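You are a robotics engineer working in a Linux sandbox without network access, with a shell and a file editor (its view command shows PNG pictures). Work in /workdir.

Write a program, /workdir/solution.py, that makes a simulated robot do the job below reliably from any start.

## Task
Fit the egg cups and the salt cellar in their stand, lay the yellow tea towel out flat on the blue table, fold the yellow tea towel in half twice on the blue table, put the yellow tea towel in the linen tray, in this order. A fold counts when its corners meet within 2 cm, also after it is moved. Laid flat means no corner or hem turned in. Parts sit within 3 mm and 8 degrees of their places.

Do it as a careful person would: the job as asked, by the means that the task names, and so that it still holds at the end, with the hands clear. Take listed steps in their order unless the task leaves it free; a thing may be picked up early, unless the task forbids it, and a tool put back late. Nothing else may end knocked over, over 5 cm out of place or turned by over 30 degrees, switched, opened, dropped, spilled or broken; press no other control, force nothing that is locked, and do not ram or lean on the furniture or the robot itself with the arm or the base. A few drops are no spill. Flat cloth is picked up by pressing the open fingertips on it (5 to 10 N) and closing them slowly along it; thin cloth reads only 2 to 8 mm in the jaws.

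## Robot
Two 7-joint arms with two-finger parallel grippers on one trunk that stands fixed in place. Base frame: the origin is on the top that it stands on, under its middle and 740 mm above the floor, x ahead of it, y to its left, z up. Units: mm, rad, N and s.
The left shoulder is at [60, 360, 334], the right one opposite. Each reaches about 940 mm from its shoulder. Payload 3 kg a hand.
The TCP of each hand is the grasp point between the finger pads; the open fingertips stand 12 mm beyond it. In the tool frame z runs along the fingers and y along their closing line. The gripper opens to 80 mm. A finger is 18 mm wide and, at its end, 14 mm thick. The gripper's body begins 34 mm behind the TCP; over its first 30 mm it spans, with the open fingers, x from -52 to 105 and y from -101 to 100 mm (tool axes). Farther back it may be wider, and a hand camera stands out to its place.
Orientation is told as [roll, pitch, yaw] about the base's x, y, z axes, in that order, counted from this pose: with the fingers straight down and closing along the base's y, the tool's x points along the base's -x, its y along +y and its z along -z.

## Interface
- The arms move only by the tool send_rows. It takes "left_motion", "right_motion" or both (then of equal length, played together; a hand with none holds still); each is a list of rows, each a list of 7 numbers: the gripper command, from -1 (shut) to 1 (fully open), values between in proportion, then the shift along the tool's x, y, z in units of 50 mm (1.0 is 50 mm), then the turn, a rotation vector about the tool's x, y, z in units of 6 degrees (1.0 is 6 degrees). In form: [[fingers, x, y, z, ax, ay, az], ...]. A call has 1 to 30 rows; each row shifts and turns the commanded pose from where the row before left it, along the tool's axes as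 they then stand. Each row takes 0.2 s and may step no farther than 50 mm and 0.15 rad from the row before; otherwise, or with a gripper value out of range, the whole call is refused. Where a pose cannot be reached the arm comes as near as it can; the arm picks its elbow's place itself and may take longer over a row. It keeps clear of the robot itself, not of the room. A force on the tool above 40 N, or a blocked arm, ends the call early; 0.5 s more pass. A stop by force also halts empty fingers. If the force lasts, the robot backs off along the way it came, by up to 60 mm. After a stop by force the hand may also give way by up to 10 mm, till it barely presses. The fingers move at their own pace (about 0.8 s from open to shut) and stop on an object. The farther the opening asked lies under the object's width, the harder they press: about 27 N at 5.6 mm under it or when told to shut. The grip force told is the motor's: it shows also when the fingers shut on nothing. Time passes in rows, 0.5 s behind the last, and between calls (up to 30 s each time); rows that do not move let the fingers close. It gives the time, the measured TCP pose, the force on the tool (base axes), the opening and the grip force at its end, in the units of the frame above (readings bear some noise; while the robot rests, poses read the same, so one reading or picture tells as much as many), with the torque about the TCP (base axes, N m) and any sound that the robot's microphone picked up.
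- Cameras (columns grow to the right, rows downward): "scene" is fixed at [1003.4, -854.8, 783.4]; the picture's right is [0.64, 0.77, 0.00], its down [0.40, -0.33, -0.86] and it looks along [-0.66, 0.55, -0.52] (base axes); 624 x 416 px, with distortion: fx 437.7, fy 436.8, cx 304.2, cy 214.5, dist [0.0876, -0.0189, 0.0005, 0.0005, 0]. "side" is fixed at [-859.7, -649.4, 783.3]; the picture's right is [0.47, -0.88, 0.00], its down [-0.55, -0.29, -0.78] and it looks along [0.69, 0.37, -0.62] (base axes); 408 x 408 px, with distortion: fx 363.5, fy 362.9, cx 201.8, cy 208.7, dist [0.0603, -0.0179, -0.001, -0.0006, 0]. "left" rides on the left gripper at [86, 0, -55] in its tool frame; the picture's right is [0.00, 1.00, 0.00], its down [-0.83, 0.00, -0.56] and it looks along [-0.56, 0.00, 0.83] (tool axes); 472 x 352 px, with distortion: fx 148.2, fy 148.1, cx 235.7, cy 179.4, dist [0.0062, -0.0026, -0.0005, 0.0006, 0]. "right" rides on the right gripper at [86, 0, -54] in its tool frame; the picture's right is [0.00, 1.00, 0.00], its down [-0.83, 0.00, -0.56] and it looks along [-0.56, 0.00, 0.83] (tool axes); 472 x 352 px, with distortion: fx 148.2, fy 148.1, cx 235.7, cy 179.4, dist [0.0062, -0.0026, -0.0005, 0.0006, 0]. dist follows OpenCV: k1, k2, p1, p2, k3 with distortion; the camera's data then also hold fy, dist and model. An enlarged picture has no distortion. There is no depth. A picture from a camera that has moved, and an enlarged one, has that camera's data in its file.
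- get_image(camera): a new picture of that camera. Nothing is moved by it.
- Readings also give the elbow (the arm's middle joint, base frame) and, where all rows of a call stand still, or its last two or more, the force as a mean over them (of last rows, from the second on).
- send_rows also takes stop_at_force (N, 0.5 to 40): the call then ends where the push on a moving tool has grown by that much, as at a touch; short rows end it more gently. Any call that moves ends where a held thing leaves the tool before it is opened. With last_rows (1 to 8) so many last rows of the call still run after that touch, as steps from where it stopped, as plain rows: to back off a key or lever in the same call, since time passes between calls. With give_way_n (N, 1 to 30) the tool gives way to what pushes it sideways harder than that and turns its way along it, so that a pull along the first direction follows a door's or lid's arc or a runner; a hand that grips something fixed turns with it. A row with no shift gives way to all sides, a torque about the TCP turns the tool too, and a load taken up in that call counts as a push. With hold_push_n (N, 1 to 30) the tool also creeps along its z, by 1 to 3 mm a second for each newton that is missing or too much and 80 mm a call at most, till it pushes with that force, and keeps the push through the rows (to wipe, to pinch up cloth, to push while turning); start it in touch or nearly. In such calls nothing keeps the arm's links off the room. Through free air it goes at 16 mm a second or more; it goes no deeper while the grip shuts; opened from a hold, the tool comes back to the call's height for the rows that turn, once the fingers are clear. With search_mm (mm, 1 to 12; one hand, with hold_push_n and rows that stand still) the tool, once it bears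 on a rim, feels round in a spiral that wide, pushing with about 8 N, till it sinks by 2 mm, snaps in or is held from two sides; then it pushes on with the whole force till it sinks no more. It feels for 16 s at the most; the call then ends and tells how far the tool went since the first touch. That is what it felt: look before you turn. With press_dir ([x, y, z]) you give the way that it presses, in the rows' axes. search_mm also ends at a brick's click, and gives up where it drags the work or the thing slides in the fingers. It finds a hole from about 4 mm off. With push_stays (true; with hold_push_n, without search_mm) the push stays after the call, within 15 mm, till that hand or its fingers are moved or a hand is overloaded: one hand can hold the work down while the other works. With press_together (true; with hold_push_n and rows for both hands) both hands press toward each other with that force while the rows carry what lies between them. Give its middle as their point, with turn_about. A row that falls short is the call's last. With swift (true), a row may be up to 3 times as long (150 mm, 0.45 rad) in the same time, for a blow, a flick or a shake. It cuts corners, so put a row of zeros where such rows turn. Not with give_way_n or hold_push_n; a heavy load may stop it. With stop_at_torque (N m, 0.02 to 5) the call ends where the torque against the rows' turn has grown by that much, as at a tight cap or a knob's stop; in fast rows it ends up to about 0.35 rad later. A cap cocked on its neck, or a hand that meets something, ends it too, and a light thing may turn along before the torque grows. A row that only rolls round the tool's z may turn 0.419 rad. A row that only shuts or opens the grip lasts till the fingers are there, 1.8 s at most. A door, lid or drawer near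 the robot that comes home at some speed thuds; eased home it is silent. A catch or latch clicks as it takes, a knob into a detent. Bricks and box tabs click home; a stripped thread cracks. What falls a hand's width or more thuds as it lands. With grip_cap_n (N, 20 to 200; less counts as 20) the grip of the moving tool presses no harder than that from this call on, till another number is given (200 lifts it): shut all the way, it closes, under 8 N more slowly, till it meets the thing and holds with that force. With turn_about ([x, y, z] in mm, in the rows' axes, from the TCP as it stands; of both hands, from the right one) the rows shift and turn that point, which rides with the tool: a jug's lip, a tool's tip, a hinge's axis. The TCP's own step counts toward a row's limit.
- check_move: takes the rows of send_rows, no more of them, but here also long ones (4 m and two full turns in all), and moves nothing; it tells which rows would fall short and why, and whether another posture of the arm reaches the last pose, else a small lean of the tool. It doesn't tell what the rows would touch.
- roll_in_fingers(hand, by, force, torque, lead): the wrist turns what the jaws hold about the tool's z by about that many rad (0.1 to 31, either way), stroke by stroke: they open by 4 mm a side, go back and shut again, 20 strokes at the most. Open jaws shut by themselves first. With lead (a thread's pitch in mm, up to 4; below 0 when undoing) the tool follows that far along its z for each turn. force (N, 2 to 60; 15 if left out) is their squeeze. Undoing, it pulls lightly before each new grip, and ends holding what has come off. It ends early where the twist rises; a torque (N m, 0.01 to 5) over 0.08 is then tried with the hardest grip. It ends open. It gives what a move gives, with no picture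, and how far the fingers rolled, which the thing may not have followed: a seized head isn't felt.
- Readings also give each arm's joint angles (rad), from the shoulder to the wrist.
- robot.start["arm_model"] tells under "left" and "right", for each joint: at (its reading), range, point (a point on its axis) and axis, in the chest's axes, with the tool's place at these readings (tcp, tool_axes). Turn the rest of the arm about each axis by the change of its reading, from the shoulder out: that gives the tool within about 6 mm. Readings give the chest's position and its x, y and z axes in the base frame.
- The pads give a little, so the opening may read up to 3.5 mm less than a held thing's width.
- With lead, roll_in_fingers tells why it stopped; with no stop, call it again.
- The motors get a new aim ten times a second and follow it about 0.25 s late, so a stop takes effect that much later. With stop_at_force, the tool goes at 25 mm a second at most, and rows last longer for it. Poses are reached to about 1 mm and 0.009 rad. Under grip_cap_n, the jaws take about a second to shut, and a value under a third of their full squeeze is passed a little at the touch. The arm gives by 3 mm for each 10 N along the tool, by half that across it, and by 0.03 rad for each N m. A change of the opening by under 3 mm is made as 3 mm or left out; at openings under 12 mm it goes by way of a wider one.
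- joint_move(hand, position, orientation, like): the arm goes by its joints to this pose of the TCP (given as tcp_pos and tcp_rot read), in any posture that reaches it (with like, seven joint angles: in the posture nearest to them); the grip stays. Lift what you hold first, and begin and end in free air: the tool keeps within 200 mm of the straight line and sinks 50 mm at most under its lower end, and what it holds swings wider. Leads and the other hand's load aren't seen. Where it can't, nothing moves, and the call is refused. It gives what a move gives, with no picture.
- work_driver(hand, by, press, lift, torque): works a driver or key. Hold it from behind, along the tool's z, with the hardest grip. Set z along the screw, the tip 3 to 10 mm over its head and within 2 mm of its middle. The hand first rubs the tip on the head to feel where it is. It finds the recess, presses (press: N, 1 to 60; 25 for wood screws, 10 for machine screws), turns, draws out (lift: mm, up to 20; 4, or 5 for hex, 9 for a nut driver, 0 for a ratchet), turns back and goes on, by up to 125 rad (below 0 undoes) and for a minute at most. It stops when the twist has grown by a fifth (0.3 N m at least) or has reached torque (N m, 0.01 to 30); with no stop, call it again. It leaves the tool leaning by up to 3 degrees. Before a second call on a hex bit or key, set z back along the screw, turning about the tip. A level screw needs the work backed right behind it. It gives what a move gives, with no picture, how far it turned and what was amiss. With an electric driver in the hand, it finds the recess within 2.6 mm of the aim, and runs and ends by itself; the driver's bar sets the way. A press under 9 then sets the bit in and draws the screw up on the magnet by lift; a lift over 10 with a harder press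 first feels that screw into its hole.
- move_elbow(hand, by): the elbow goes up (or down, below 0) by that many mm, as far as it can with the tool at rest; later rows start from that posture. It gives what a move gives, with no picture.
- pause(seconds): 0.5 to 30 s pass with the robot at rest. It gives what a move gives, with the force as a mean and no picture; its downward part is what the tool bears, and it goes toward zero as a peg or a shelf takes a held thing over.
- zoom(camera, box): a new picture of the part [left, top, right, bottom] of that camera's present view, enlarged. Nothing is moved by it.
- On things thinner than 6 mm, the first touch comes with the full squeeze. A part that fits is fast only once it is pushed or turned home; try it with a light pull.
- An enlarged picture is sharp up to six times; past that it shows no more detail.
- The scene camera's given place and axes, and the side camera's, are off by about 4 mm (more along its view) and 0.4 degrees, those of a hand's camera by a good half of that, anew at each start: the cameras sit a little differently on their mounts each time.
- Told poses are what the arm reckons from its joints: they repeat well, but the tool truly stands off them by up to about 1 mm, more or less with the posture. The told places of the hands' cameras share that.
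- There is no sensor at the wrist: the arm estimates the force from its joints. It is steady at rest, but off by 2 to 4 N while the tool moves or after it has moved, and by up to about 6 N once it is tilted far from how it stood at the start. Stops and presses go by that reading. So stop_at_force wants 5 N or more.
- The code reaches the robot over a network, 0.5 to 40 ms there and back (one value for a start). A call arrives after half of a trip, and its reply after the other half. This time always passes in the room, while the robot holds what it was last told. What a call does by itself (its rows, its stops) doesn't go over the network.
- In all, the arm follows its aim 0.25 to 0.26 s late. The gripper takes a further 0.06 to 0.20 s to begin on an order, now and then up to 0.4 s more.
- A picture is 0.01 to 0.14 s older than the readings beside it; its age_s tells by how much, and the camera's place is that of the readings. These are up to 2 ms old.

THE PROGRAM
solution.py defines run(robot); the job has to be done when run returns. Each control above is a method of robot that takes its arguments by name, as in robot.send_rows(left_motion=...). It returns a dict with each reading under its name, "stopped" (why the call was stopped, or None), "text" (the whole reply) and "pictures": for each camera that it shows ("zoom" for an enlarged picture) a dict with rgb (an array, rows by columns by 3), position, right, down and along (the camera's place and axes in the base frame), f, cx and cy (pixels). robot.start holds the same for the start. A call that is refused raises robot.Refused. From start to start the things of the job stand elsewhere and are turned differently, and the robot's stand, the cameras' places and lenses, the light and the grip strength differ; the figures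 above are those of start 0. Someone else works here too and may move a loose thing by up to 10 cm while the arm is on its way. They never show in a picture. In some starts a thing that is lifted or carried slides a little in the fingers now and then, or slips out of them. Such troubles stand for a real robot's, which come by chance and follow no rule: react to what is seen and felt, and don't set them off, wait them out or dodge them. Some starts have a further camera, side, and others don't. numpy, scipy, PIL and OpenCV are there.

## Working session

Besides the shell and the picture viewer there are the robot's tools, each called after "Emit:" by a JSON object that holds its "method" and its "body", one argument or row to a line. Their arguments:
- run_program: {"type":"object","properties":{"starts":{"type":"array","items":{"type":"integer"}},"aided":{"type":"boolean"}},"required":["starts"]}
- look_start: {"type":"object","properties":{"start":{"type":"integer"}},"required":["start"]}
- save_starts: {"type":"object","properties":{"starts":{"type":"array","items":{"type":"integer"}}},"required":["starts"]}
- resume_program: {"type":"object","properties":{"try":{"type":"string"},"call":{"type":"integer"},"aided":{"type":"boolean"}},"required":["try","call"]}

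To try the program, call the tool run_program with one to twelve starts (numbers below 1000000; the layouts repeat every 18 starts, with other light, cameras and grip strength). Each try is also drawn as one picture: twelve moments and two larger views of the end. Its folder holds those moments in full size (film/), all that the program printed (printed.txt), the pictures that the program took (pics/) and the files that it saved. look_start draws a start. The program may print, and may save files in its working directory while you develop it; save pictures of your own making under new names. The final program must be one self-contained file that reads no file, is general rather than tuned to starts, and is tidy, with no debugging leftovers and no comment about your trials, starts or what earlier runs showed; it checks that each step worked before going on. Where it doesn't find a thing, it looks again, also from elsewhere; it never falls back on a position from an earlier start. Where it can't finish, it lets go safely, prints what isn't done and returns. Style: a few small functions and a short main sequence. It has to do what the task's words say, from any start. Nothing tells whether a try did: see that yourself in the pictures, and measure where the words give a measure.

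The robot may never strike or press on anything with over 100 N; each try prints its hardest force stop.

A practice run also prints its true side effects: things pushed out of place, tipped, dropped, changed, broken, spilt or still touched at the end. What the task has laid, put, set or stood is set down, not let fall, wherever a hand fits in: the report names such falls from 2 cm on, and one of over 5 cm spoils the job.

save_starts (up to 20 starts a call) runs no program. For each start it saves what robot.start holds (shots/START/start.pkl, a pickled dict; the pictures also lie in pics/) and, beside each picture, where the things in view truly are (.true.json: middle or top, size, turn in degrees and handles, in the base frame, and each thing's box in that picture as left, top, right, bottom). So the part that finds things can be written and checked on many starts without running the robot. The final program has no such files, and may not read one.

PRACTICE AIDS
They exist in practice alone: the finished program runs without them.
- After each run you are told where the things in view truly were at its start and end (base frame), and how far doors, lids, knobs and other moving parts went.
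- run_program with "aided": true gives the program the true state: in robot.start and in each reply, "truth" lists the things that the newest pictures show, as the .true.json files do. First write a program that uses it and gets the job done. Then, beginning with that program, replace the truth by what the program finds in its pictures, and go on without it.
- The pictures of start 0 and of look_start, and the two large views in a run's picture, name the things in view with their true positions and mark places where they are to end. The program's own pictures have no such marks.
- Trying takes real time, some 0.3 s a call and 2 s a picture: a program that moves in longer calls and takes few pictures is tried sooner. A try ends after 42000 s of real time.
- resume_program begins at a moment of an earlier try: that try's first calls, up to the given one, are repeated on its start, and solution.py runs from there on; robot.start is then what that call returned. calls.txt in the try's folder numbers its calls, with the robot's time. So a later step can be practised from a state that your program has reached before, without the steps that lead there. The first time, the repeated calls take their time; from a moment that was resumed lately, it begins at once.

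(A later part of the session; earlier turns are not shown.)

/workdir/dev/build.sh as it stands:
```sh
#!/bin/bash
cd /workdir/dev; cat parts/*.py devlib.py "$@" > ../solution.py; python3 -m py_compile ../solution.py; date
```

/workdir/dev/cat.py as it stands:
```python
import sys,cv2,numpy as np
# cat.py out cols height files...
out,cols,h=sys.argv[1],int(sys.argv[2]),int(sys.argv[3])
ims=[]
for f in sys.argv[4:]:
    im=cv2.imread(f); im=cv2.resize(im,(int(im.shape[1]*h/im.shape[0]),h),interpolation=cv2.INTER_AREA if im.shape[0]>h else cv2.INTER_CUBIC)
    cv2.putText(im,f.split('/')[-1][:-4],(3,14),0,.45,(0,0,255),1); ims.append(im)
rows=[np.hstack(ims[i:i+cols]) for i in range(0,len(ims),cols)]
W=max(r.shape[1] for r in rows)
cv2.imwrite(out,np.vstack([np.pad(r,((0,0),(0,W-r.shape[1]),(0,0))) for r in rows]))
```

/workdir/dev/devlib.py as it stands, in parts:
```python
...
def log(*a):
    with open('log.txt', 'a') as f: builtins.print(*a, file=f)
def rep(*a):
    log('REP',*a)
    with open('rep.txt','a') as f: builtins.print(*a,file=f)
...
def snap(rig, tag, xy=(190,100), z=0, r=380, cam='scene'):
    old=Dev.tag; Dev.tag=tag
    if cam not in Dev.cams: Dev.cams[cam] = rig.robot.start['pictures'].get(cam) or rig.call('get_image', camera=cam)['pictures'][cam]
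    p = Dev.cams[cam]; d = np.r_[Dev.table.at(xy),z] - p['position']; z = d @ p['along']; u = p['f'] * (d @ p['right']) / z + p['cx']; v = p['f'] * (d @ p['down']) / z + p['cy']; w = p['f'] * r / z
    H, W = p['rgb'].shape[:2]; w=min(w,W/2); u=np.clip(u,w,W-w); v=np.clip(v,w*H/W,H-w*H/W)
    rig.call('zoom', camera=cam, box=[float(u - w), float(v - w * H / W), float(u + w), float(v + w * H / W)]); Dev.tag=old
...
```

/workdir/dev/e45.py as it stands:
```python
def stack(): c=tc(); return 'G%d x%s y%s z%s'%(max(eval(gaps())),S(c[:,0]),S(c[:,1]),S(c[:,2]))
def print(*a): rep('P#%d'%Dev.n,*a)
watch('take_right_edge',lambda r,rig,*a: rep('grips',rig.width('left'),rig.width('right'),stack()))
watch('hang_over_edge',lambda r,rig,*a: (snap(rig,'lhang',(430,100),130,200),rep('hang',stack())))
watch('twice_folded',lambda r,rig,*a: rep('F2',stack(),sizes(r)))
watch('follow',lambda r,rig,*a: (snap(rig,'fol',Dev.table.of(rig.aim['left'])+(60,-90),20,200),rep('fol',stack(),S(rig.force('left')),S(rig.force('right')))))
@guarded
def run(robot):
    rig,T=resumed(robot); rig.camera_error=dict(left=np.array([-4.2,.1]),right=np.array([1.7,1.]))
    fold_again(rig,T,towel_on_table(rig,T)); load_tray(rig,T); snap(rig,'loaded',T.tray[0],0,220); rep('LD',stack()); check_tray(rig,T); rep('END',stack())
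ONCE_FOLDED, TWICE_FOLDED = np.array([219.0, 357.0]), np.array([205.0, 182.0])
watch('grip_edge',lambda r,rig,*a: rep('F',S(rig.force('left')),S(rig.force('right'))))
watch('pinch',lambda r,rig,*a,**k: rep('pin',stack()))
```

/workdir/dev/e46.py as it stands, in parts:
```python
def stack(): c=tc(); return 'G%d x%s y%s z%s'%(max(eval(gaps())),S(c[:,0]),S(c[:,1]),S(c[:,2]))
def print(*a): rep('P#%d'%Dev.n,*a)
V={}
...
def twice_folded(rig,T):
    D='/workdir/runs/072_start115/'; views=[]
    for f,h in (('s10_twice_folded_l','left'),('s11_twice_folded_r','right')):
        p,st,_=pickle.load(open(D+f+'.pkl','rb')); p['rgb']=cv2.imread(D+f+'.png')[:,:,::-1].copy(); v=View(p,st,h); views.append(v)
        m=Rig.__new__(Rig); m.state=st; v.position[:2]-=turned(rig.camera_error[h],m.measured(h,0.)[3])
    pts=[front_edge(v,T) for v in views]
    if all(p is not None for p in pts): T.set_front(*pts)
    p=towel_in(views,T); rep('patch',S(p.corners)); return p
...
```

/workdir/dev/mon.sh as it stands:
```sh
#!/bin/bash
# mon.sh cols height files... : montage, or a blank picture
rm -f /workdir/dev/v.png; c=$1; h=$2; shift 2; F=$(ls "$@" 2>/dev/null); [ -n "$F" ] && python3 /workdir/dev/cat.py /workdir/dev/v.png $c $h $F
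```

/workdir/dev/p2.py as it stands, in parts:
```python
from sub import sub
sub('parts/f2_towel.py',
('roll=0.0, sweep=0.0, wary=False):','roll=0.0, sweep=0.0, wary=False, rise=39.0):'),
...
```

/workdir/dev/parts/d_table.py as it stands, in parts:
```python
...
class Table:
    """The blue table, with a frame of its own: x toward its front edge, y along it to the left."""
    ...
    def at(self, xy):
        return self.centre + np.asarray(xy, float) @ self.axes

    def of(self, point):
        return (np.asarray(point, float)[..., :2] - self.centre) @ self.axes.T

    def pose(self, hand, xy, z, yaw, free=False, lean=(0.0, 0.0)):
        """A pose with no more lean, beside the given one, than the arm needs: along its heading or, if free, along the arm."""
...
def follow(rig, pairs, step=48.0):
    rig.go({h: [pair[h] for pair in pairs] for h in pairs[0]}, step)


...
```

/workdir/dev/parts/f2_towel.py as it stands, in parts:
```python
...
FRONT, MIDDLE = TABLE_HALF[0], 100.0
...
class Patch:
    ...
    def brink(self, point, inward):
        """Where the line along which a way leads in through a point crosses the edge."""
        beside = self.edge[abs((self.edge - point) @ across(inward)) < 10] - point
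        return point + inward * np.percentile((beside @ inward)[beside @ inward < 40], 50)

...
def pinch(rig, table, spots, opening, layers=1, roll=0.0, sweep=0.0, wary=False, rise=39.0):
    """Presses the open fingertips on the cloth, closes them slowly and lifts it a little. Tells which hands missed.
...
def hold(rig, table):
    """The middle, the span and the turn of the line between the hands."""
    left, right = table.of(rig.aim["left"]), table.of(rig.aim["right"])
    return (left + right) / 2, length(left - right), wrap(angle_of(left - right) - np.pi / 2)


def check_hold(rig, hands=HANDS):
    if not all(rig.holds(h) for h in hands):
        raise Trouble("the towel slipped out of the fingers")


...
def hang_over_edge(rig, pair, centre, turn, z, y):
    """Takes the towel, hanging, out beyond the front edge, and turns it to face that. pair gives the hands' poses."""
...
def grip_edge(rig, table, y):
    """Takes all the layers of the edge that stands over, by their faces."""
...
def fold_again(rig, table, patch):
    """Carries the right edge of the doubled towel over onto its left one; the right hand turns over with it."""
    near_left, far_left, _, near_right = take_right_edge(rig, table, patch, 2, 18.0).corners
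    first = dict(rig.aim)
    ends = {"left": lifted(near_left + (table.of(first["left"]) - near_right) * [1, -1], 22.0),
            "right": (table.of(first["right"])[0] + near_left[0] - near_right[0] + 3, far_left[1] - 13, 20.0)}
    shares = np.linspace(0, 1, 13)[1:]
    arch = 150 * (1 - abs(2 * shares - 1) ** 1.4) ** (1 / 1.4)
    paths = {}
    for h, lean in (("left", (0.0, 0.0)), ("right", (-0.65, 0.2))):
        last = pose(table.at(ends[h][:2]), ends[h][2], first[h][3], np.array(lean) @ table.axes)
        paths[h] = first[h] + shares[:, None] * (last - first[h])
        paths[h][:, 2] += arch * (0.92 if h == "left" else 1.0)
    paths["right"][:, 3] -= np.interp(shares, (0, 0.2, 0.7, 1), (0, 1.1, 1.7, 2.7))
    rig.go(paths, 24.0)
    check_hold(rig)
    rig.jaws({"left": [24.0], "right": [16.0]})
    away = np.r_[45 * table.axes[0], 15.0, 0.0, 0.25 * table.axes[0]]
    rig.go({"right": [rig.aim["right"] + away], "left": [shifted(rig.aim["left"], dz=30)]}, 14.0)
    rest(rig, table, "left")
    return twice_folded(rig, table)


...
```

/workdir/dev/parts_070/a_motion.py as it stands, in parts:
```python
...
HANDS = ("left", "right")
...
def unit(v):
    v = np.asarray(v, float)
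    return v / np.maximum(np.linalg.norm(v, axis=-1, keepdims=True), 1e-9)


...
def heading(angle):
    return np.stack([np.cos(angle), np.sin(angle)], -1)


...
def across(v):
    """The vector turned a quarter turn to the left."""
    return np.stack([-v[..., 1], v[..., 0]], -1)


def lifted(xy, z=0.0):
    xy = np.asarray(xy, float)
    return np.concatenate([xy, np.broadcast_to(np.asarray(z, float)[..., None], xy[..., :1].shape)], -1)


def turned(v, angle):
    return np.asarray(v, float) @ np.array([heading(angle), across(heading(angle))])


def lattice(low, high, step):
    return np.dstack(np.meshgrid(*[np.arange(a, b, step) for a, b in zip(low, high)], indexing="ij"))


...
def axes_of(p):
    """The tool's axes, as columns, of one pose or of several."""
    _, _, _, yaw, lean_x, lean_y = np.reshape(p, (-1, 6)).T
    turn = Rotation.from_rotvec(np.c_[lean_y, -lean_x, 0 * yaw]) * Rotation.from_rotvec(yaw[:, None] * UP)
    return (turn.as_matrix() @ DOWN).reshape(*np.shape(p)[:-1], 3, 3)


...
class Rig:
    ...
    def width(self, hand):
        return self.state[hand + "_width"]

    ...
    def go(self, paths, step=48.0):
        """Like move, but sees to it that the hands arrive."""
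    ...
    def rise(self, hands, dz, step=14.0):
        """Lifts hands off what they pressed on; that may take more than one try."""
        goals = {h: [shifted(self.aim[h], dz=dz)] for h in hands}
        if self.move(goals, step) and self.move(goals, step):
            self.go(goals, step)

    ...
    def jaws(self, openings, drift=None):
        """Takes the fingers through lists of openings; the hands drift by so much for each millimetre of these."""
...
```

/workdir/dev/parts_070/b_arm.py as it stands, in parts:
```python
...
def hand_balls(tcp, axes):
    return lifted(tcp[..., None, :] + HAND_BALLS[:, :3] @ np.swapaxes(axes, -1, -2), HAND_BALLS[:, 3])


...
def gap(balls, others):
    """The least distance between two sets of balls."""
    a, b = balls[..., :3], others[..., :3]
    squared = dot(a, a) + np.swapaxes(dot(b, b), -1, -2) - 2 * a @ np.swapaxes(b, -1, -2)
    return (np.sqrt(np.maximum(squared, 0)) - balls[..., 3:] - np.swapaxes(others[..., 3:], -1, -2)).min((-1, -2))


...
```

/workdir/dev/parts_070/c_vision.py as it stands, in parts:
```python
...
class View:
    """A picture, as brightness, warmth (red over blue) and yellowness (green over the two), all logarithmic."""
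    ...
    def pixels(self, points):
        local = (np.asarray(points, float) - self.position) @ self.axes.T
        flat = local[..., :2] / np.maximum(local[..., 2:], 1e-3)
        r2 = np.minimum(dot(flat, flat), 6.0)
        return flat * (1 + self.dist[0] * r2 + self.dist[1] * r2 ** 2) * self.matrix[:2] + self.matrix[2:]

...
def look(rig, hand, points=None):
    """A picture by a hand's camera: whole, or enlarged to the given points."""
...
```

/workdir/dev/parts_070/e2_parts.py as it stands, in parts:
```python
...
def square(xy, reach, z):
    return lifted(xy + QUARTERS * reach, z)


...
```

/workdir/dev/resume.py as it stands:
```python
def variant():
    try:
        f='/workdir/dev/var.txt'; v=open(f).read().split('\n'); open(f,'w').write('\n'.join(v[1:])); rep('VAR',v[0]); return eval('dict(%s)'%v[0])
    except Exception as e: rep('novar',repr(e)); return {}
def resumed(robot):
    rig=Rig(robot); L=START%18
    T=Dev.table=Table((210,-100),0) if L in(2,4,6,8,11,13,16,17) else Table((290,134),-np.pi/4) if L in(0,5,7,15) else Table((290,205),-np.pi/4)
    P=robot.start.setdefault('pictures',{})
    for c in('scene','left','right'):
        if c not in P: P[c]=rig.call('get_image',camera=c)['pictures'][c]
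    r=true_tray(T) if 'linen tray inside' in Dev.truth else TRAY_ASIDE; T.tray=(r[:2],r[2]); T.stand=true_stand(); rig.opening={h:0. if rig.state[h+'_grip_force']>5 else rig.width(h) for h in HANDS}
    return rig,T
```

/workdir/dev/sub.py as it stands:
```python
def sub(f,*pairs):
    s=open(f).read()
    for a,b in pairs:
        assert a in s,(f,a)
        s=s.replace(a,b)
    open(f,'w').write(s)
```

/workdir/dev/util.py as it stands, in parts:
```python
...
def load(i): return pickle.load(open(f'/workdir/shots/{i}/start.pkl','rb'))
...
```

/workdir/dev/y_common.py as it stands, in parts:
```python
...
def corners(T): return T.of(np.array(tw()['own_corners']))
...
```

View /workdir/dev/v.png

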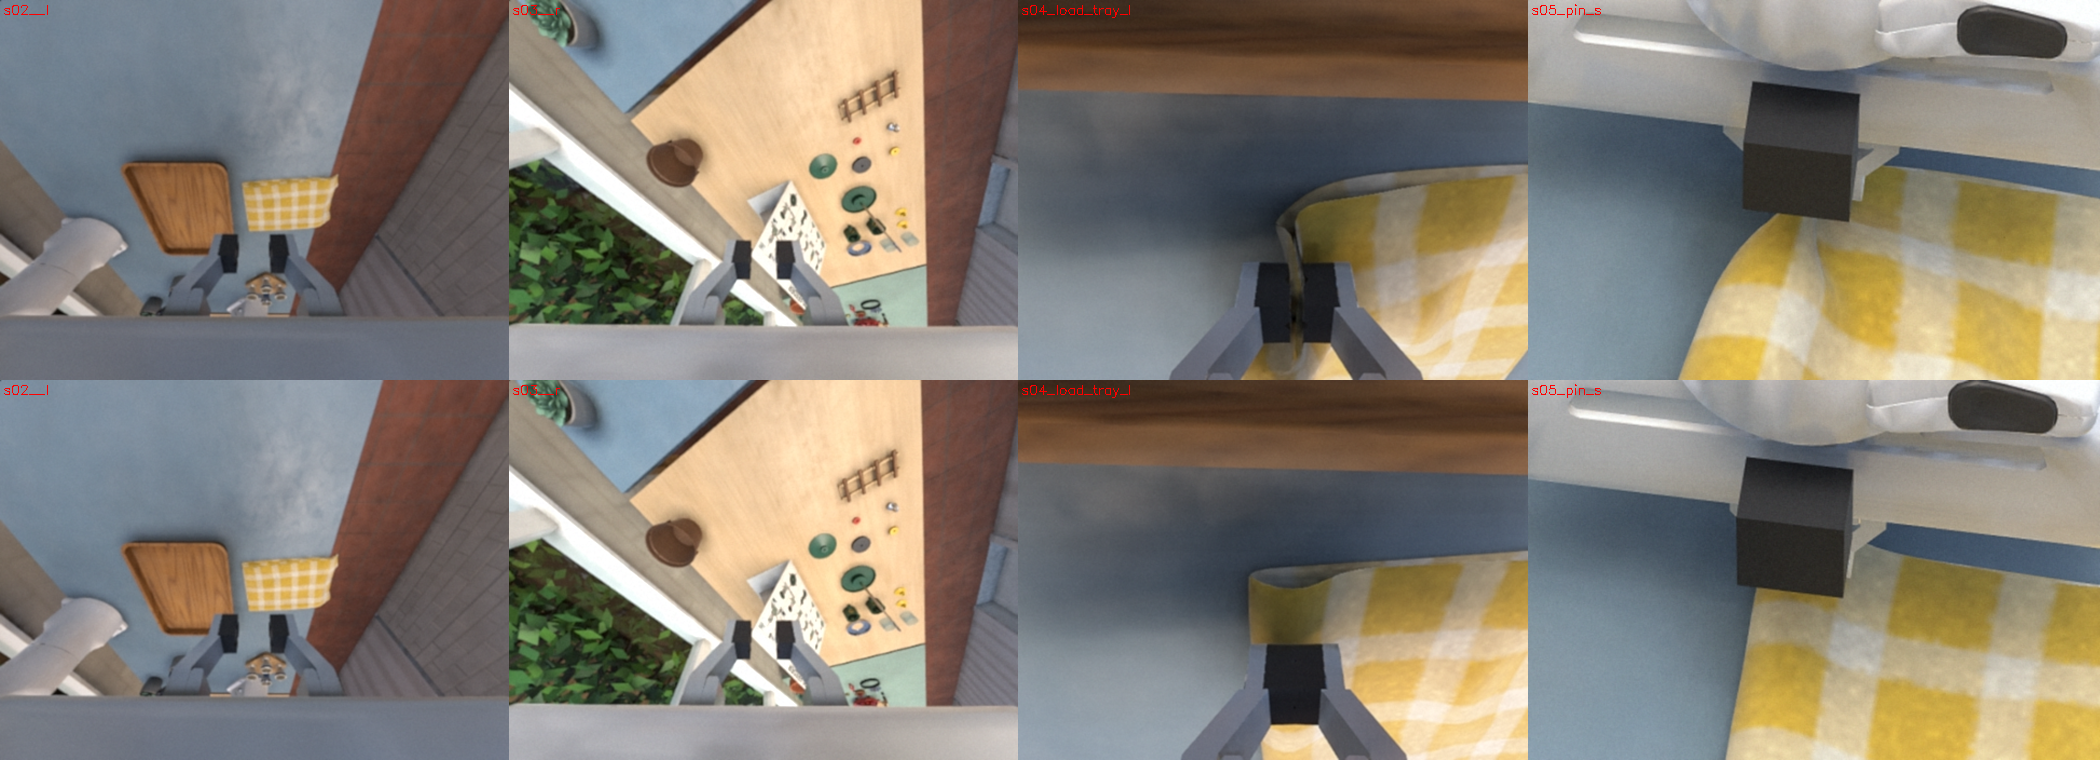

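```bash
cd /workdir/dev; R=../runs; ./mon.sh 3 460 $R/073_start115/s06*.png $R/073_start115/s07*.png $R/073_start115/s09*.png; grep -E '^#(1[1-9]|2[0-9]|3[01]) ' ../runs/073_start115/log.txt | sed -E 's/ q\[[^]]*\] e\[[^]]*\]//g; s/send_rows t [0-9.]* //' | cut -c1-150
```

```text
#11 l [190.0 68.6 16.6 3.0 -0.5 5.2] F[0,-5,6] w7.3/26.6 
#12 l [189.2 69.5 18.5 3.0 -0.6 5.2] F[1,-3,3] w5.9/22.7 
#13 l [189.1 68.8 34.0 3.0 -0.6 5.2] F[3,-3,-1] w3.6/31.0 
#14 s04_load_tray_l
#15 s05_pin_s
#16 joint_mov t 680.0 r [385.4 62.8 126.6 -269.9 -45.8 -0.2] F[-1,0,2] w15.8/0.1 
#17 r [418.2 62.8 51.8 89.6 -46.0 0.0] F[-2,0,2] w79.9/0.0 
#18 r [366.0 63.0 -0.6 89.6 -45.9 0.0] F[0,0,2] w79.9/0.2 
#19 r [355.7 63.2 46.3 89.7 -46.0 0.1] F[-2,0,1] w79.9/0.1 
#20 r [379.6 62.8 20.9 90.0 -46.2 0.1] F[-2,1,1] w10.6/0.9 
#21 r [379.1 62.9 21.3 89.9 -45.9 0.3] F[-4,1,2] w4.6/31.2 
#22 l [171.2 138.7 224.8 -1.1 11.1 -0.4] F[3,-2,-2] w3.6/30.8 r [357.2 131.8 225.8 88.3 -27.3 -16.0] F[-2,1,1] w4.6/31.1 
#23 l [429.8 197.3 224.1 -89.5 9.0 -8.9] F[0,-3,-2] w3.6/30.9 r [430.9 10.2 225.2 0.1 -25.7 28.8] F[2,0,1] w4.6/30.8 
#24 s06_lhang_s
#25 l [189.5 196.3 57.5 -89.4 0.1 -11.4] F[0,-5,-2] w3.6/30.5 r [189.6 11.4 61.4 -0.2 -13.7 15.6] F[1,0,2] w4.6/31.1 
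#26 l [-61.1 195.0 33.1 -89.7 0.1 -11.4] F[2,-5,-1] w3.6/30.8 r [-60.0 12.8 35.8 -0.1 -11.3 13.1] F[1,2,1] w4.6/30.9 
#27 l [-61.4 195.8 33.2 -89.8 0.0 -11.5] F[3,-4,-1] w29.7/0.1 r [-60.0 11.8 35.6 -0.2 -11.2 12.9] F[-1,2,1] w64.4/0.0 
#28 l [-60.9 195.2 133.8 -89.9 -0.0 -11.5] F[4,-3,-1] w29.7/0.1 r [-59.5 10.8 135.6 -0.2 -11.2 12.9] F[0,-1,0] w64.4/0.0 
#29 s07_loaded_s
#30 s08_loaded_s
#31 joint_mov t 710.8 r [719.0 -489.9 310.8 -54.8 7.3 12.6] F[0,0,-1] w64.4/0.0 
```

View /workdir/dev/v.png

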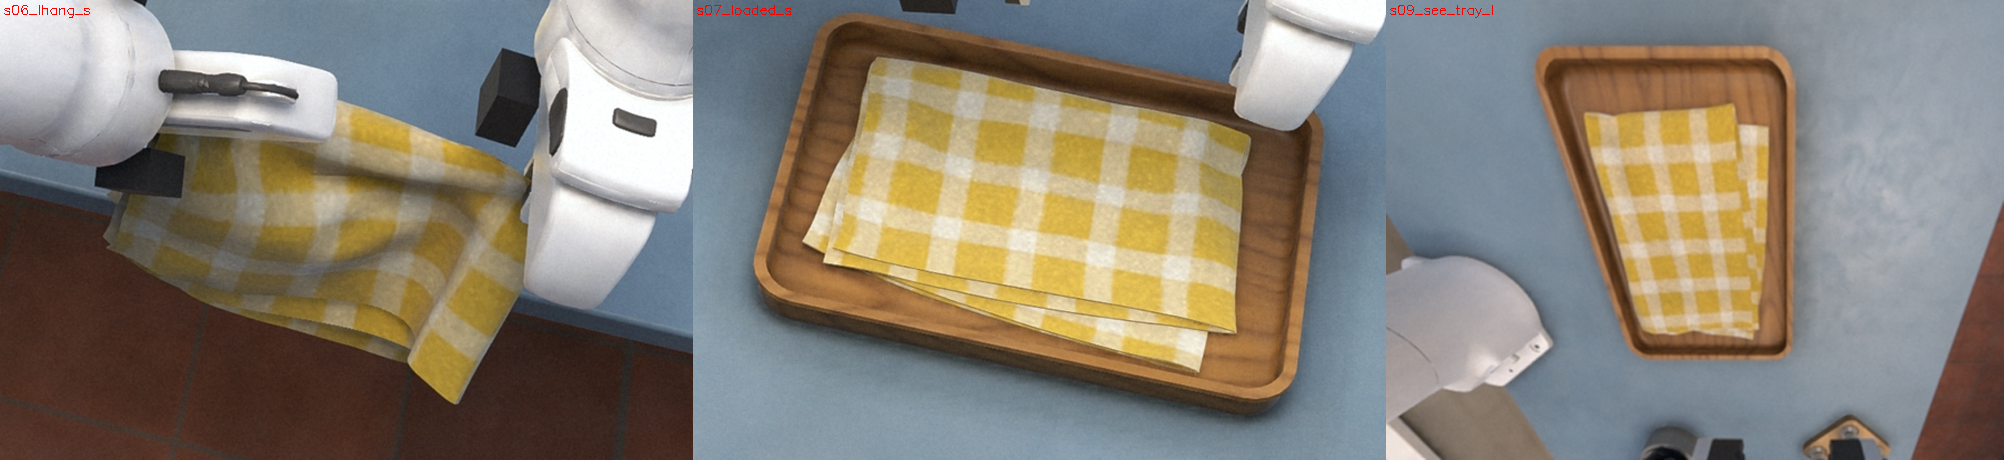

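```bash
cd /workdir/dev; cat parts/b_arm.py | sed -n 1,60p | cut -c1-170; head -12 t37.py | cut -c1-200
```

```text
# ---------------------------------------------------------------- the arms' postures

JOINT_LOW = np.array([-2.862, -1.728, -2.862, 0.105, -2.862, -0.576, -3.648])
JOINT_HIGH = np.array([2.862, 1.728, 2.862, 3.037, 2.862, 3.124, 2.077])
UPPER_ARM, FOREARM, KINK, WRIST, HAND = 316.0, 384.0, 82.5, 88.0, 207.0

# Balls that cover the gripper's body, its cameras and its open fingers: tool x, y, z and radius.
HAND_BALLS = np.array([(0, y, -62, 33) for y in (-70, -35, 0, 35, 70)]
                      + [(-34, 0, -52, 24), (88, 0, -56, 26), (50, 0, -80, 20), (0, 0, -115, 46)]
                      + [(0, y, -120, 28) for y in (-62, 62)]
                      + [(0, y, z, 12) for y in (-38, 38) for z in (-22, 0)], float)
# Balls that cover the mast, its bracket and the arms' feet: base x, y, z and radius.
MAST_BALLS = np.array([(10 - 0.21 * z, 0, z, 24) for z in range(130, 1100, 40)]
                      + [(x, 0, 92, 35) for x in (-88, -45, 0, 42)] + [(0, 0, 22, 48)], float)
FOOT_BALLS = np.array([(0, 0, z, 62) for z in (90, 140, 190, 240)]
                      + [(0, 0, 25, 74), (-60, 0, 70, 72), (-90, 50, 0, 55), (-90, -50, 0, 55)], float)


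def dot(a, b):
    return (a * b).sum(-1, keepdims=True)


def postures(hand, poses, last_joint):
    """The joint angles that reach the poses with those angles of the last joint: four ways each, NaN for none."""
    mirror = np.array([1.0, -SIDE[hand], 1.0])
    axes = axes_of(poses)
    q7 = np.asarray(last_joint, float)[:, None, None, None]
    along = (axes[..., 2] * mirror)[..., None, None, None, :]
    out = (-axes[..., 0] * mirror)[..., None, None, None, :] * np.cos(q7) \
        - SIDE[hand] * (axes[..., 1] * mirror)[..., None, None, None, :] * np.sin(q7)
    span = ((poses[..., :3] - SHOULDER[hand]) * mirror)[..., None, None, None, :] - HAND * along - WRIST * out
    upper, lower = np.hypot(UPPER_ARM, KINK), np.hypot(FOREARM, KINK)
    with np.errstate(invalid="ignore"):
        q4 = np.arctan(KINK / UPPER_ARM) + np.arctan(KINK / FOREARM) \
            + np.arccos((dot(span, span) - upper ** 2 - lower ** 2) / (2 * upper * lower))
        ahead = FOREARM + UPPER_ARM * np.cos(q4) + KINK * np.sin(q4)
        q6 = np.arctan2(dot(span, out), dot(span, along)) + np.array([1.0, -1.0])[:, None, None] \
            * np.arccos(ahead / np.hypot(dot(span, out), dot(span, along)))
    fore = along * np.cos(q6) + out * np.sin(q6)
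    under = (span - ahead * fore) / (KINK * np.cos(q4) - KINK - UPPER_ARM * np.sin(q4))
    arm = fore * np.cos(q4) - under * np.sin(q4)
    hinge = np.cross(fore, under)
    knuckle = np.cross(out, along)
    q5 = np.arctan2(dot(np.cross(hinge, knuckle), fore), dot(hinge, knuckle))
    flip = np.array([1.0, -1.0])[:, None]
    q2 = flip * np.arccos(np.clip(arm[..., 2:], -1, 1))
    q1 = np.arctan2(flip * arm[..., 1:2], flip * arm[..., :1])
    pivot = np.concatenate([-np.sin(q1), np.cos(q1), 0 * q1], -1)
    q3 = np.arctan2(dot(np.cross(pivot, hinge), arm), dot(pivot, hinge))
    joints = np.concatenate(np.broadcast_arrays(q1, q2, q3, q4, q5, wrap(q6, 1.3), q7), -1)
    return joints.reshape(*np.shape(poses)[:-1], -1, 7)


def links(hand, joints):
    """An arm in its postures: the TCP, the tool's axes, and balls that cover it from the shoulder to the wrist."""
    q = np.moveaxis(np.asarray(joints, float), -1, 0)[..., None]
    c, s, mirror = np.cos(q), np.sin(q), np.array([1.0, -SIDE[hand], 1.0])
    radial = np.concatenate([c[0], s[0], 0 * c[0]], -1)
import glob,sys
exec(''.join(open(f).read() for f in sorted(glob.glob('parts/*.py'))))
np.set_printoptions(precision=2,suppress=True,linewidth=200)
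TS=dict(A=Table((210,-100),0),B=Table((290,134),-np.pi/4),C=Table((290,205),-np.pi/4))
def nat(h,p):
    J=postures(h,p[None],np.linspace(JOINT_LOW[6],JOINT_HIGH[6],1500))[0]
    ok=((J>JOINT_LOW)&(J<JOINT_HIGH)).all(1)&(J[:,5]>-.3)&(abs(J[:,4])<2.2)
    if not ok.any(): return None
    J=J[ok]; return J[np.argmin(abs(J[:,2])+.01*abs(J[:,4]))]
span=185
for k,table in TS.items():
    def pair(xy, z, turn):
```

```bash
cd /workdir/dev; cat > t40.py <<'EOF'
import glob,sys
exec(''.join(open(f).read() for f in sorted(glob.glob('parts/*.py'))))
np.set_printoptions(precision=0,suppress=True,linewidth=200)
table=Table((210,-100),0)
def hb(p):
    b=hand_balls(p[:3],axes_of(p)); return np.delete(b,[-1,-2,-3,-4],0)
for span in (185,195):
  for tw in (0,-30,-45,-60,-90,30,45,60,90):
    out=[]
    for ll,rl,ra in ((.2,.22,.9),(.3,.3,.9),(.3,.3,0),(.2,.5,.9)):
        way=np.array([0,1.])
        l=pose(way*span/2,34,-np.pi/2+np.radians(tw),-ll*way); r=pose(-way*span/2,34,0,rl*(way+ra*across(way)))
        out.append(gap(hb(l),hb(r)))
    print(span,tw,np.array(out))
EOF
python3 t40.py
```

```text
185 0 [52. 65. 64. 78.]
185 -30 [52. 62. 70. 68.]
185 -45 [35. 46. 52. 52.]
185 -60 [20. 32. 37. 39.]
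185 -90 [ 9. 24. 22. 36.]
185 30 [56. 68. 70. 80.]
185 45 [47. 61. 52. 77.]
185 60 [30. 45. 37. 60.]
185 90 [ 9. 24. 22. 36.]
195 0 [62. 75. 74. 88.]
195 -30 [61. 72. 79. 77.]
195 -45 [44. 55. 62. 61.]
195 -60 [29. 42. 46. 49.]
195 -90 [19. 34. 32. 45.]
195 30 [66. 78. 79. 90.]
195 45 [56. 70. 62. 85.]
195 60 [39. 54. 46. 68.]
195 90 [19. 34. 32. 45.]
```

```bash
cd /workdir/dev; cat > e47.py <<'EOF'
def take_right_edge(rig, table, patch, layers, inset):
    far, near = patch.corners[2:]
    along = unit(far - near); side=across(along)
    way=turned(along,np.radians(V.get('d',0)))
    corner=patch.brink(near + 22 * along, side); corner=corner+along*((patch.brink(near+22*side,along)-corner)@along)
    point = corner + V.get('s',7) * side + V.get('c',9) * way
    rig.go({"left": [table.pose("left", point, 200, np.radians(V.get('py',-90)))]})
    pinch(rig, table, {"left": (point, way)}, V.get('o',42.), layers, roll=V.get('roll',.09), sweep=V.get('sw',-1.), rise=V.get('rise',17.))
    look(rig,'left',square(rig.aim['left'][:2],55,10)); snap(rig,'pin',table.of(rig.aim['left']),20,90)
    grip_edge(rig, table, far[1] + V.get('ri',22))
    rep('grips',rig.width('left'),rig.width('right'),stack())
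    return patch
def load_tray(rig, table):
    take_right_edge(rig, table, twice_folded(rig, table), 3, 22.0)
    (centre, span, turn), (middle, angle) = hold(rig, table), table.tray
    tw=np.radians(V.get('tw',-45)); sl=V.get('sl',5)
    def pair(xy, z, turn):
        way = heading(np.pi / 2 + turn)
        lean = np.interp(z, (35, 90, 225), (0.22, 0.32, 0.5)) * (way + 0.9 * across(way))
        return {"left": table.pose("left", xy + way * (span - sl) / 2, z, turn - np.pi / 2 + tw, True, -0.2 * way),
                "right": table.pose("right", xy - way * (span - sl) / 2, z, turn, True, lean)}
    follow(rig, [pair(centre + (-20, 70), 225, turn)], 30.0)
    hang_over_edge(rig, pair, centre + (-20, 70), turn, 225, middle[1] + 13)
    follow(rig, [pair((x, middle[1] + 13), z, 0.0) for x, z in ((FRONT + 55, 93), (FRONT - 10, 75), (270, 55), (190, 60))], 28.0)
    follow(rig, [pair(middle + turned((13.0, inward), angle), z, angle - np.pi / 2)
                 for inward, z in ((-145, 75), (-80, 85), (20, 70), (55, 48), (66, 34))], 20.0)
    check_hold(rig)
    rig.jaws({"left": [30.0], "right": [64.0]})
    rig.rise(HANDS, 100)
EOF
printf 'o=42.,c=9,s=7\n' > var.txt; ./build.sh cupdev.py clothdev.py resume.py e46.py e47.py
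cat > sv.sh <<'EOF'
#!/bin/bash
# sv.sh runs... : scoop variant reports and montage
F=""; for r in "$@"; do d=$(ls -d ../runs/${r}_start*); grep -v '^patch' $d/rep.txt | cut -c1-150; grep -E '^#(1[1-3]) ' $d/log.txt | grep -oE 'F\S* w\S*' | tr '\n' ' '; echo; F="$F $(ls $d/s04*.png $d/s06*.png $d/s07*.png)"; done; ./mon.sh 3 330 $F
EOF
chmod +x sv.sh
```

```text
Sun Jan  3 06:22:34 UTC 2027
```

Emit:
{"method": "resume_program", "body": {
  "try": "072_start115",
  "call": 391,
  "aided": true
}}

```text
start 115: the program ran to its end; ended at 721 s after 35 calls; force stops 0; side effects: none; picture: runs/075_start115/film.png
truly, at the start (base frame, mm): egg cup stand middle [238.0, -251.0, 8.0], turned -89.0 degrees; banded egg cup middle [-16.0, -155.0, 26.0], turned 48.0 degrees; banded egg cup middle [132.0, -134.0, 26.0], turned 50.0 degrees; banded egg cup middle [337.0, -92.0, 26.0], turned -60.0 degrees; banded egg cup middle [78.0, -209.0, 26.0], turned -65.0 degrees; blue salt cellar middle [414.0, -118.0, 35.0], turned 86.0 degrees; yellow tea towel middle [-417.0, -422.0, 23.0], its own corners [[-261.0, -449.0, 1.0], [-377.0, -443.0, 1.0], [-454.0, -329.0, 24.0], [-500.0, -543.0, 1.0]], 25% lying open; linen tray inside top [625.0, 361.0, 5.0], turned -117.0 degrees
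truly, at the end (base frame, mm): egg cup stand middle [241.0, -248.0, 8.0], turned -89.0 degrees; banded egg cup middle [279.0, -207.0, 34.0], turned 3.0 degrees; banded egg cup middle [202.0, -289.0, 34.0], turned 171.0 degrees; banded egg cup middle [281.0, -288.0, 34.0], turned -150.0 degrees; banded egg cup middle [199.0, -208.0, 34.0], turned -50.0 degrees; blue salt cellar middle [241.0, -248.0, 43.0], turned 116.0 degrees; yellow tea towel middle [348.0, 183.0, 10.0], its own corners [[320.0, 48.0, 14.0], [331.0, 64.0, 6.0], [308.0, 39.0, 11.0], [327.0, 41.0, 7.0]], 25% lying open; blue table top [290.0, 134.0, 0.0], turned -135.0 degrees; linen tray inside top [357.0, 194.0, 5.0], turned -45.0 degrees; linen tray middle [357.0, 194.0, 15.0], turned 135.0 degrees
```

```bash
cd /workdir/dev; ./sv.sh 075
```

```text
VAR o=42.,c=9,s=7
p l2.0/31
grips 2.0 6.6 G24 x[404,395,402,405] y[201,194,199,203] z[2,-19,-13,-9]
hang G53 x[473,429,447,465] y[-40,-14,-40,-32] z[110,94,96,90] 2.0 5.3
LD G34 x[83,79,80,92] y[-39,-20,-54,-39] z[14,6,11,7]
F[1,1,11] w3.6/31.3 F[2,-1,6] w3.3/30.8 F[3,-1,-2] w2.0/31.0 
```

View /workdir/dev/v.png

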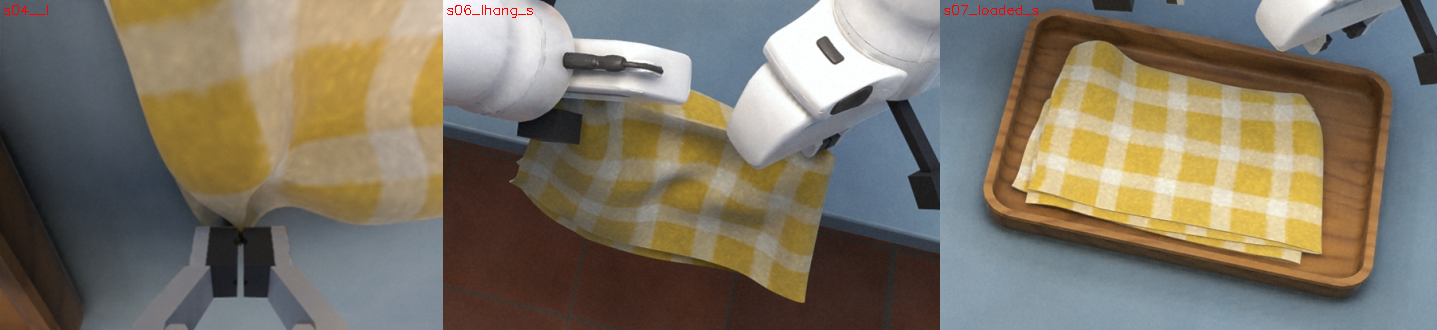

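```bash
cd /workdir/dev; R=../runs; python3 - <<'EOF'
import cv2,numpy as np
R='/workdir/runs/'
def c(f,x0,y0,x1,y1):
    a=cv2.imread(R+f); H,W=a.shape[:2]; a=a[int(y0*H):int(y1*H),int(x0*W):int(x1*W)]; return cv2.resize(a,(int(a.shape[1]*520/a.shape[0]),520),interpolation=cv2.INTER_CUBIC)
cv2.imwrite('v.png',np.hstack([c('074_start115/s04_load_tray_l.png',.38,.4,.8,.8),c('073_start115/s04_load_tray_l.png',.38,.35,.8,.95),c('074_start115/s05_pin_s.png',.2,.3,1,1)]))
EOF
```

```text
(no output)
```

View /workdir/dev/v.png

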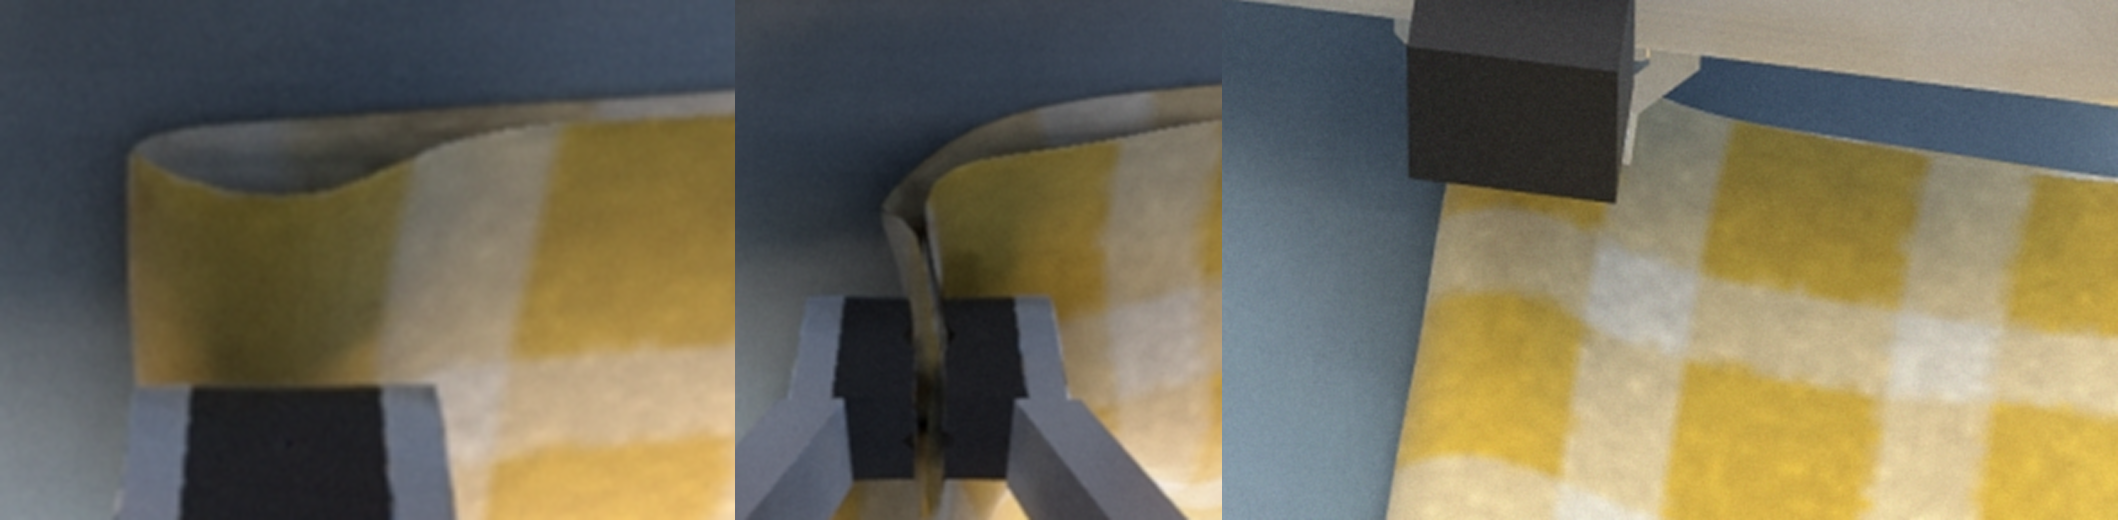

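```bash
cd /workdir/dev; cat > t41.py <<'EOF'
import glob,sys,pickle
exec(''.join(open(f).read() for f in sorted(glob.glob('parts/*.py'))))
T=Table((290,134),-np.pi/4)
def rect(f,h,lo,hi,z,s=.5):
    p,st,_=pickle.load(open('../runs/'+f+'.pkl','rb')); im=cv2.imread('../runs/'+f+'.png'); p['rgb']=im[:,:,::-1].copy(); v=View(p,st,h)
    g=lattice(lo,hi,s); px=v.pixels(lifted(T.at(g),z)).astype(np.float32)
    o=cv2.remap(im,px[...,0],px[...,1],cv2.INTER_CUBIC)
    for y in range(int(np.ceil(lo[1]/20)*20),hi[1],20):
        k=int((y-lo[1])/s); o[:8+8*(y%100==0),k]=(0,0,255)
    return o
a=rect('072_start115/s04__l','left',(140,-170),(420,230),3); b=rect('072_start115/s10_twice_folded_l','left',(140,0),(420,230),5)
c=rect('073_start115/s09_see_tray_l','left',(-120,-70),(160,240),10)
cv2.imwrite('v.png',np.hstack([a,b,c]))
EOF
python3 t41.py
```

```text
(no output)
```

View /workdir/dev/v.png

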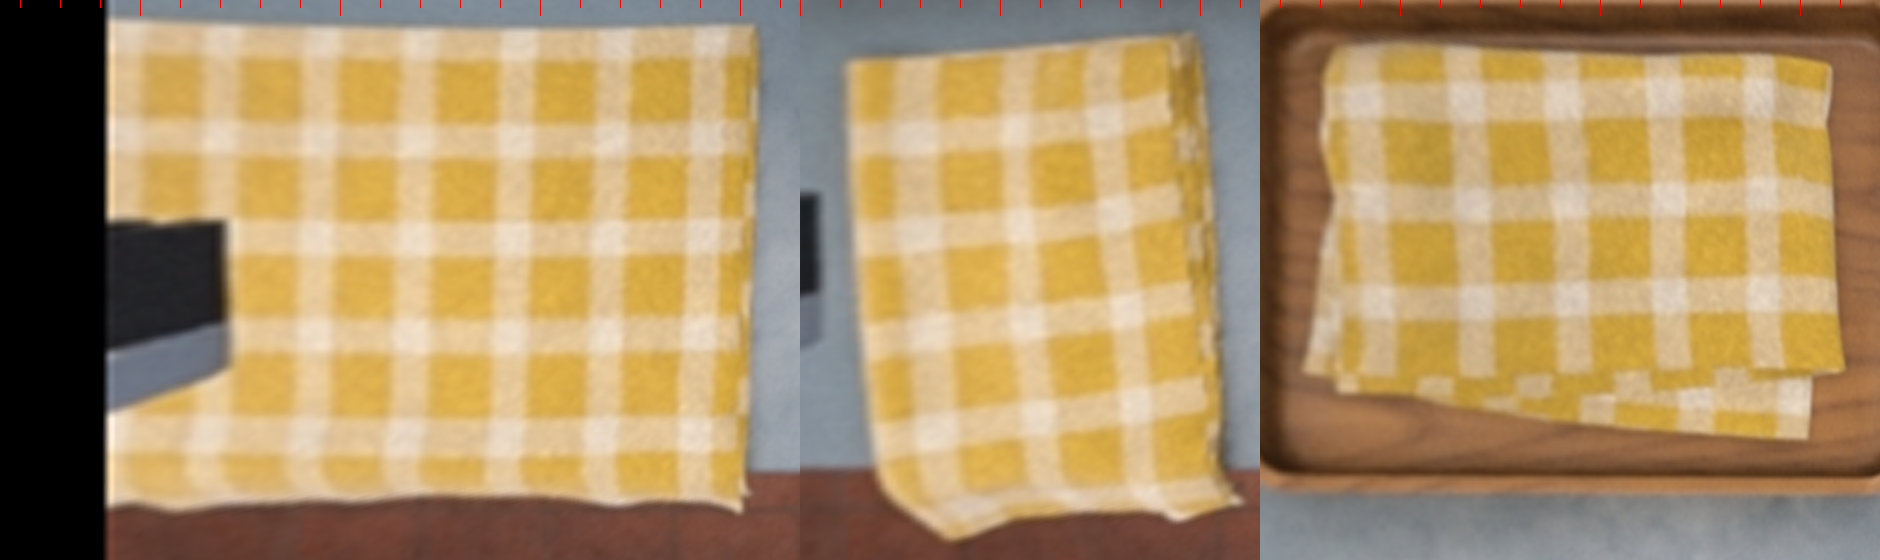

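```bash
cd /workdir/dev; python3 - <<'EOF'
from sub import sub
sub('parts/f2_towel.py',('''* [1, -1], 22.0),''','''* [1, -1] + (0, 23), 22.0),'''))
EOF
cat >> e45.py <<'EOF'
EOF
sed -i "s/^watch('follow'.*//" e45.py; ./build.sh cupdev.py clothdev.py resume.py e45.py
```

```text
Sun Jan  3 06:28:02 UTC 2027
```

Emit:
{"method": "resume_program", "body": {
  "try": "066_start115",
  "call": 338,
  "aided": true
}}

```text
start 115: the program ran to its end; ended at 719 s after 85 calls; force stops 0; side effects: none; picture: runs/076_start115/film.png
truly, at the start (base frame, mm): egg cup stand middle [238.0, -251.0, 8.0], turned -89.0 degrees; banded egg cup middle [-16.0, -155.0, 26.0], turned 48.0 degrees; banded egg cup middle [132.0, -134.0, 26.0], turned 50.0 degrees; banded egg cup middle [337.0, -92.0, 26.0], turned -60.0 degrees; banded egg cup middle [78.0, -209.0, 26.0], turned -65.0 degrees; blue salt cellar middle [414.0, -118.0, 35.0], turned 86.0 degrees; yellow tea towel middle [-417.0, -422.0, 23.0], its own corners [[-261.0, -449.0, 1.0], [-377.0, -443.0, 1.0], [-454.0, -329.0, 24.0], [-500.0, -543.0, 1.0]], 25% lying open; linen tray inside top [625.0, 361.0, 5.0], turned -117.0 degrees
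truly, at the end (base frame, mm): egg cup stand middle [241.0, -248.0, 8.0], turned -89.0 degrees; banded egg cup middle [279.0, -207.0, 34.0], turned 3.0 degrees; banded egg cup middle [202.0, -289.0, 34.0], turned 171.0 degrees; banded egg cup middle [281.0, -288.0, 34.0], turned -150.0 degrees; banded egg cup middle [199.0, -208.0, 34.0], turned -50.0 degrees; blue salt cellar middle [241.0, -248.0, 43.0], turned 116.0 degrees; yellow tea towel middle [361.0, 191.0, 8.0], its own corners [[328.0, 49.0, 13.0], [321.0, 51.0, 6.0], [327.0, 48.0, 9.0], [335.0, 46.0, 9.0]], 26% lying open; blue table top [290.0, 134.0, 0.0], turned -135.0 degrees; linen tray inside top [356.0, 196.0, 5.0], turned -45.0 degrees; linen tray middle [356.0, 196.0, 15.0], turned 135.0 degrees
```

```bash
cd /workdir/dev; cat ../runs/076_start115/rep.txt | cut -c1-150; ls ../runs/076_start115/*.png | xargs -n1 basename | tr '\n' ' '
```

```text
ptak l1.7/31
pin G357 x[396,399,404,401] y[-154,200,195,-156] z[-15,-17,-9,-7]
F [4,-2,-2] [-2,1,2]
grips 1.7 3.3 G347 x[392,399,404,394] y[-141,200,195,-142] z[35,-17,-9,39]
sv#34 A0.22 [180,213,183,210] m4
F2 G15 x[406,397,403,404] y[204,209,204,212] z[-11,-22,-16,-16] [180,213,183,210]
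tray #48 [4,91,90]
sv#52 A0.22 [180,213,182,210] m4
F2 G15 x[406,397,403,404] y[204,209,204,212] z[-11,-22,-16,-16] [180,213,182,210]
ptak l12.2/28
pin G15 x[406,396,403,404] y[203,207,203,211] z[-17,-27,-22,-22]
F [4,-2,-1] [-3,0,2]
grips 12.2 6.9 G25 x[406,386,400,401] y[193,191,192,198] z[-19,-33,-26,-27]
hang G35 x[467,440,455,461] y[-37,-23,-34,-32] z[112,96,99,93]
LD G15 x[88,81,88,95] y[-33,-37,-34,-30] z[13,6,9,9]
END G15 x[88,81,88,95] y[-33,-37,-34,-30] z[13,6,9,9]
film.png s01__s.png s02__l.png s03__r.png s04__l.png s05__r.png s06_twice_folded_l.png s07_twice_folded_r.png s08_see_tray_l.png s09_see_tray_l.png s10_twice_folded_l.png s11_twice_folded_r.png s12_lhang_s.png s13_loaded_s.png s14_loaded_s.png s15_see_tray_l.png 
```

```bash
cd /workdir/dev; sed -i '/^a=rect/,$d' t41.py; cat >> t41.py <<'EOF'
if __name__=='__main__':
    b=rect('076_start115/s10_twice_folded_l','left',(140,0),(420,240),5)
    c=rect('076_start115/s15_see_tray_l','left',(-130,-80),(150,260),10)
    d=cv2.imread('../runs/076_start115/s13_loaded_s.png'); d=cv2.resize(d,(int(d.shape[1]*560/d.shape[0]),560))
    cv2.imwrite('v.png',np.hstack([b,c,d]))
EOF
python3 t41.py; sed -n '/>> take_right_edge/,$p' ../runs/076_start115/log.txt | grep -E '^#(6[0-9]|7[0-9]) ' | sed -E 's/ q\[[^]]*\] e\[[^]]*\]//g; s/send_rows t [0-9.]* //' | cut -c1-150
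```

```text
#60 l [185.2 42.0 15.5 0.2 -0.0 5.0] F[0,-2,5] w42.2/0.1 
#61 l [185.2 42.0 15.5 0.2 -0.0 4.9] F[0,-2,5] w42.2/0.9 
#62 l [185.8 63.3 14.9 0.0 -0.1 5.3] F[1,-1,3] w12.5/29.0 
#63 l [185.1 63.2 16.5 0.0 -0.3 5.2] F[2,-1,-1] w12.2/28.8 
#64 l [185.0 63.2 33.1 0.0 -0.2 5.2] F[4,-1,-2] w12.2/28.0 
#65 joint_mov t 682.0 r [385.6 53.2 126.8 -269.8 -45.8 -0.4] F[-1,1,1] w16.5/0.0 
#66 r [418.2 51.7 52.4 89.6 -45.8 0.3] F[-1,1,3] w79.9/0.0 
#67 r [365.7 52.2 -0.9 89.6 -45.7 0.3] F[0,0,1] w79.9/0.0 
#68 r [356.1 52.3 45.2 89.6 -45.7 0.3] F[-2,1,1] w79.9/0.1 
#69 r [379.2 52.4 21.3 89.7 -45.8 0.3] F[-2,0,2] w10.6/1.3 
#70 r [378.6 52.3 21.1 89.7 -45.9 0.4] F[-3,0,2] w6.9/17.7 
#71 l [167.2 132.9 225.7 -2.8 11.2 -0.3] F[3,-2,-2] w12.2/28.1 r [357.0 121.6 224.9 86.9 -28.2 -17.3] F[-3,3,2] w6.9/16.9 
#72 l [430.7 204.0 225.1 -89.9 10.0 -8.6] F[-1,-3,-1] w12.2/27.9 r [430.3 11.8 225.0 -0.5 -25.7 29.0] F[4,2,0] w6.3/15.0 
#73 s12_lhang_s
#74 l [190.8 204.3 58.9 -90.0 0.1 -11.4] F[1,-7,-1] w12.2/27.9 r [191.4 14.8 61.3 -0.4 -13.2 15.4] F[4,2,0] w6.3/14.6 
#75 l [-55.6 204.8 33.1 -90.1 0.1 -11.4] F[0,-4,-1] w12.2/28.6 r [-55.2 17.2 36.8 -1.0 -11.0 13.3] F[3,1,1] w5.9/14.4 
#76 l [-55.4 203.5 34.5 -90.8 -0.0 -11.5] F[-2,-5,-2] w12.2/27.5 r [-55.9 15.1 35.2 -0.4 -11.3 12.8] F[5,4,4] w6.3/15.3 
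#77 l [-55.7 202.7 33.7 -90.6 -0.0 -11.4] F[2,-2,-2] w30.0/0.1 r [-54.9 16.0 35.9 -0.6 -11.1 13.4] F[0,0,0] w64.4/0.1 
#78 l [-54.8 204.3 135.5 -90.7 -0.4 -11.4] F[4,-2,-1] w30.0/0.0 r [-58.5 12.8 132.9 -0.3 -11.4 12.2] F[1,0,1] w64.4/0.0 
#79 s13_loaded_s
```

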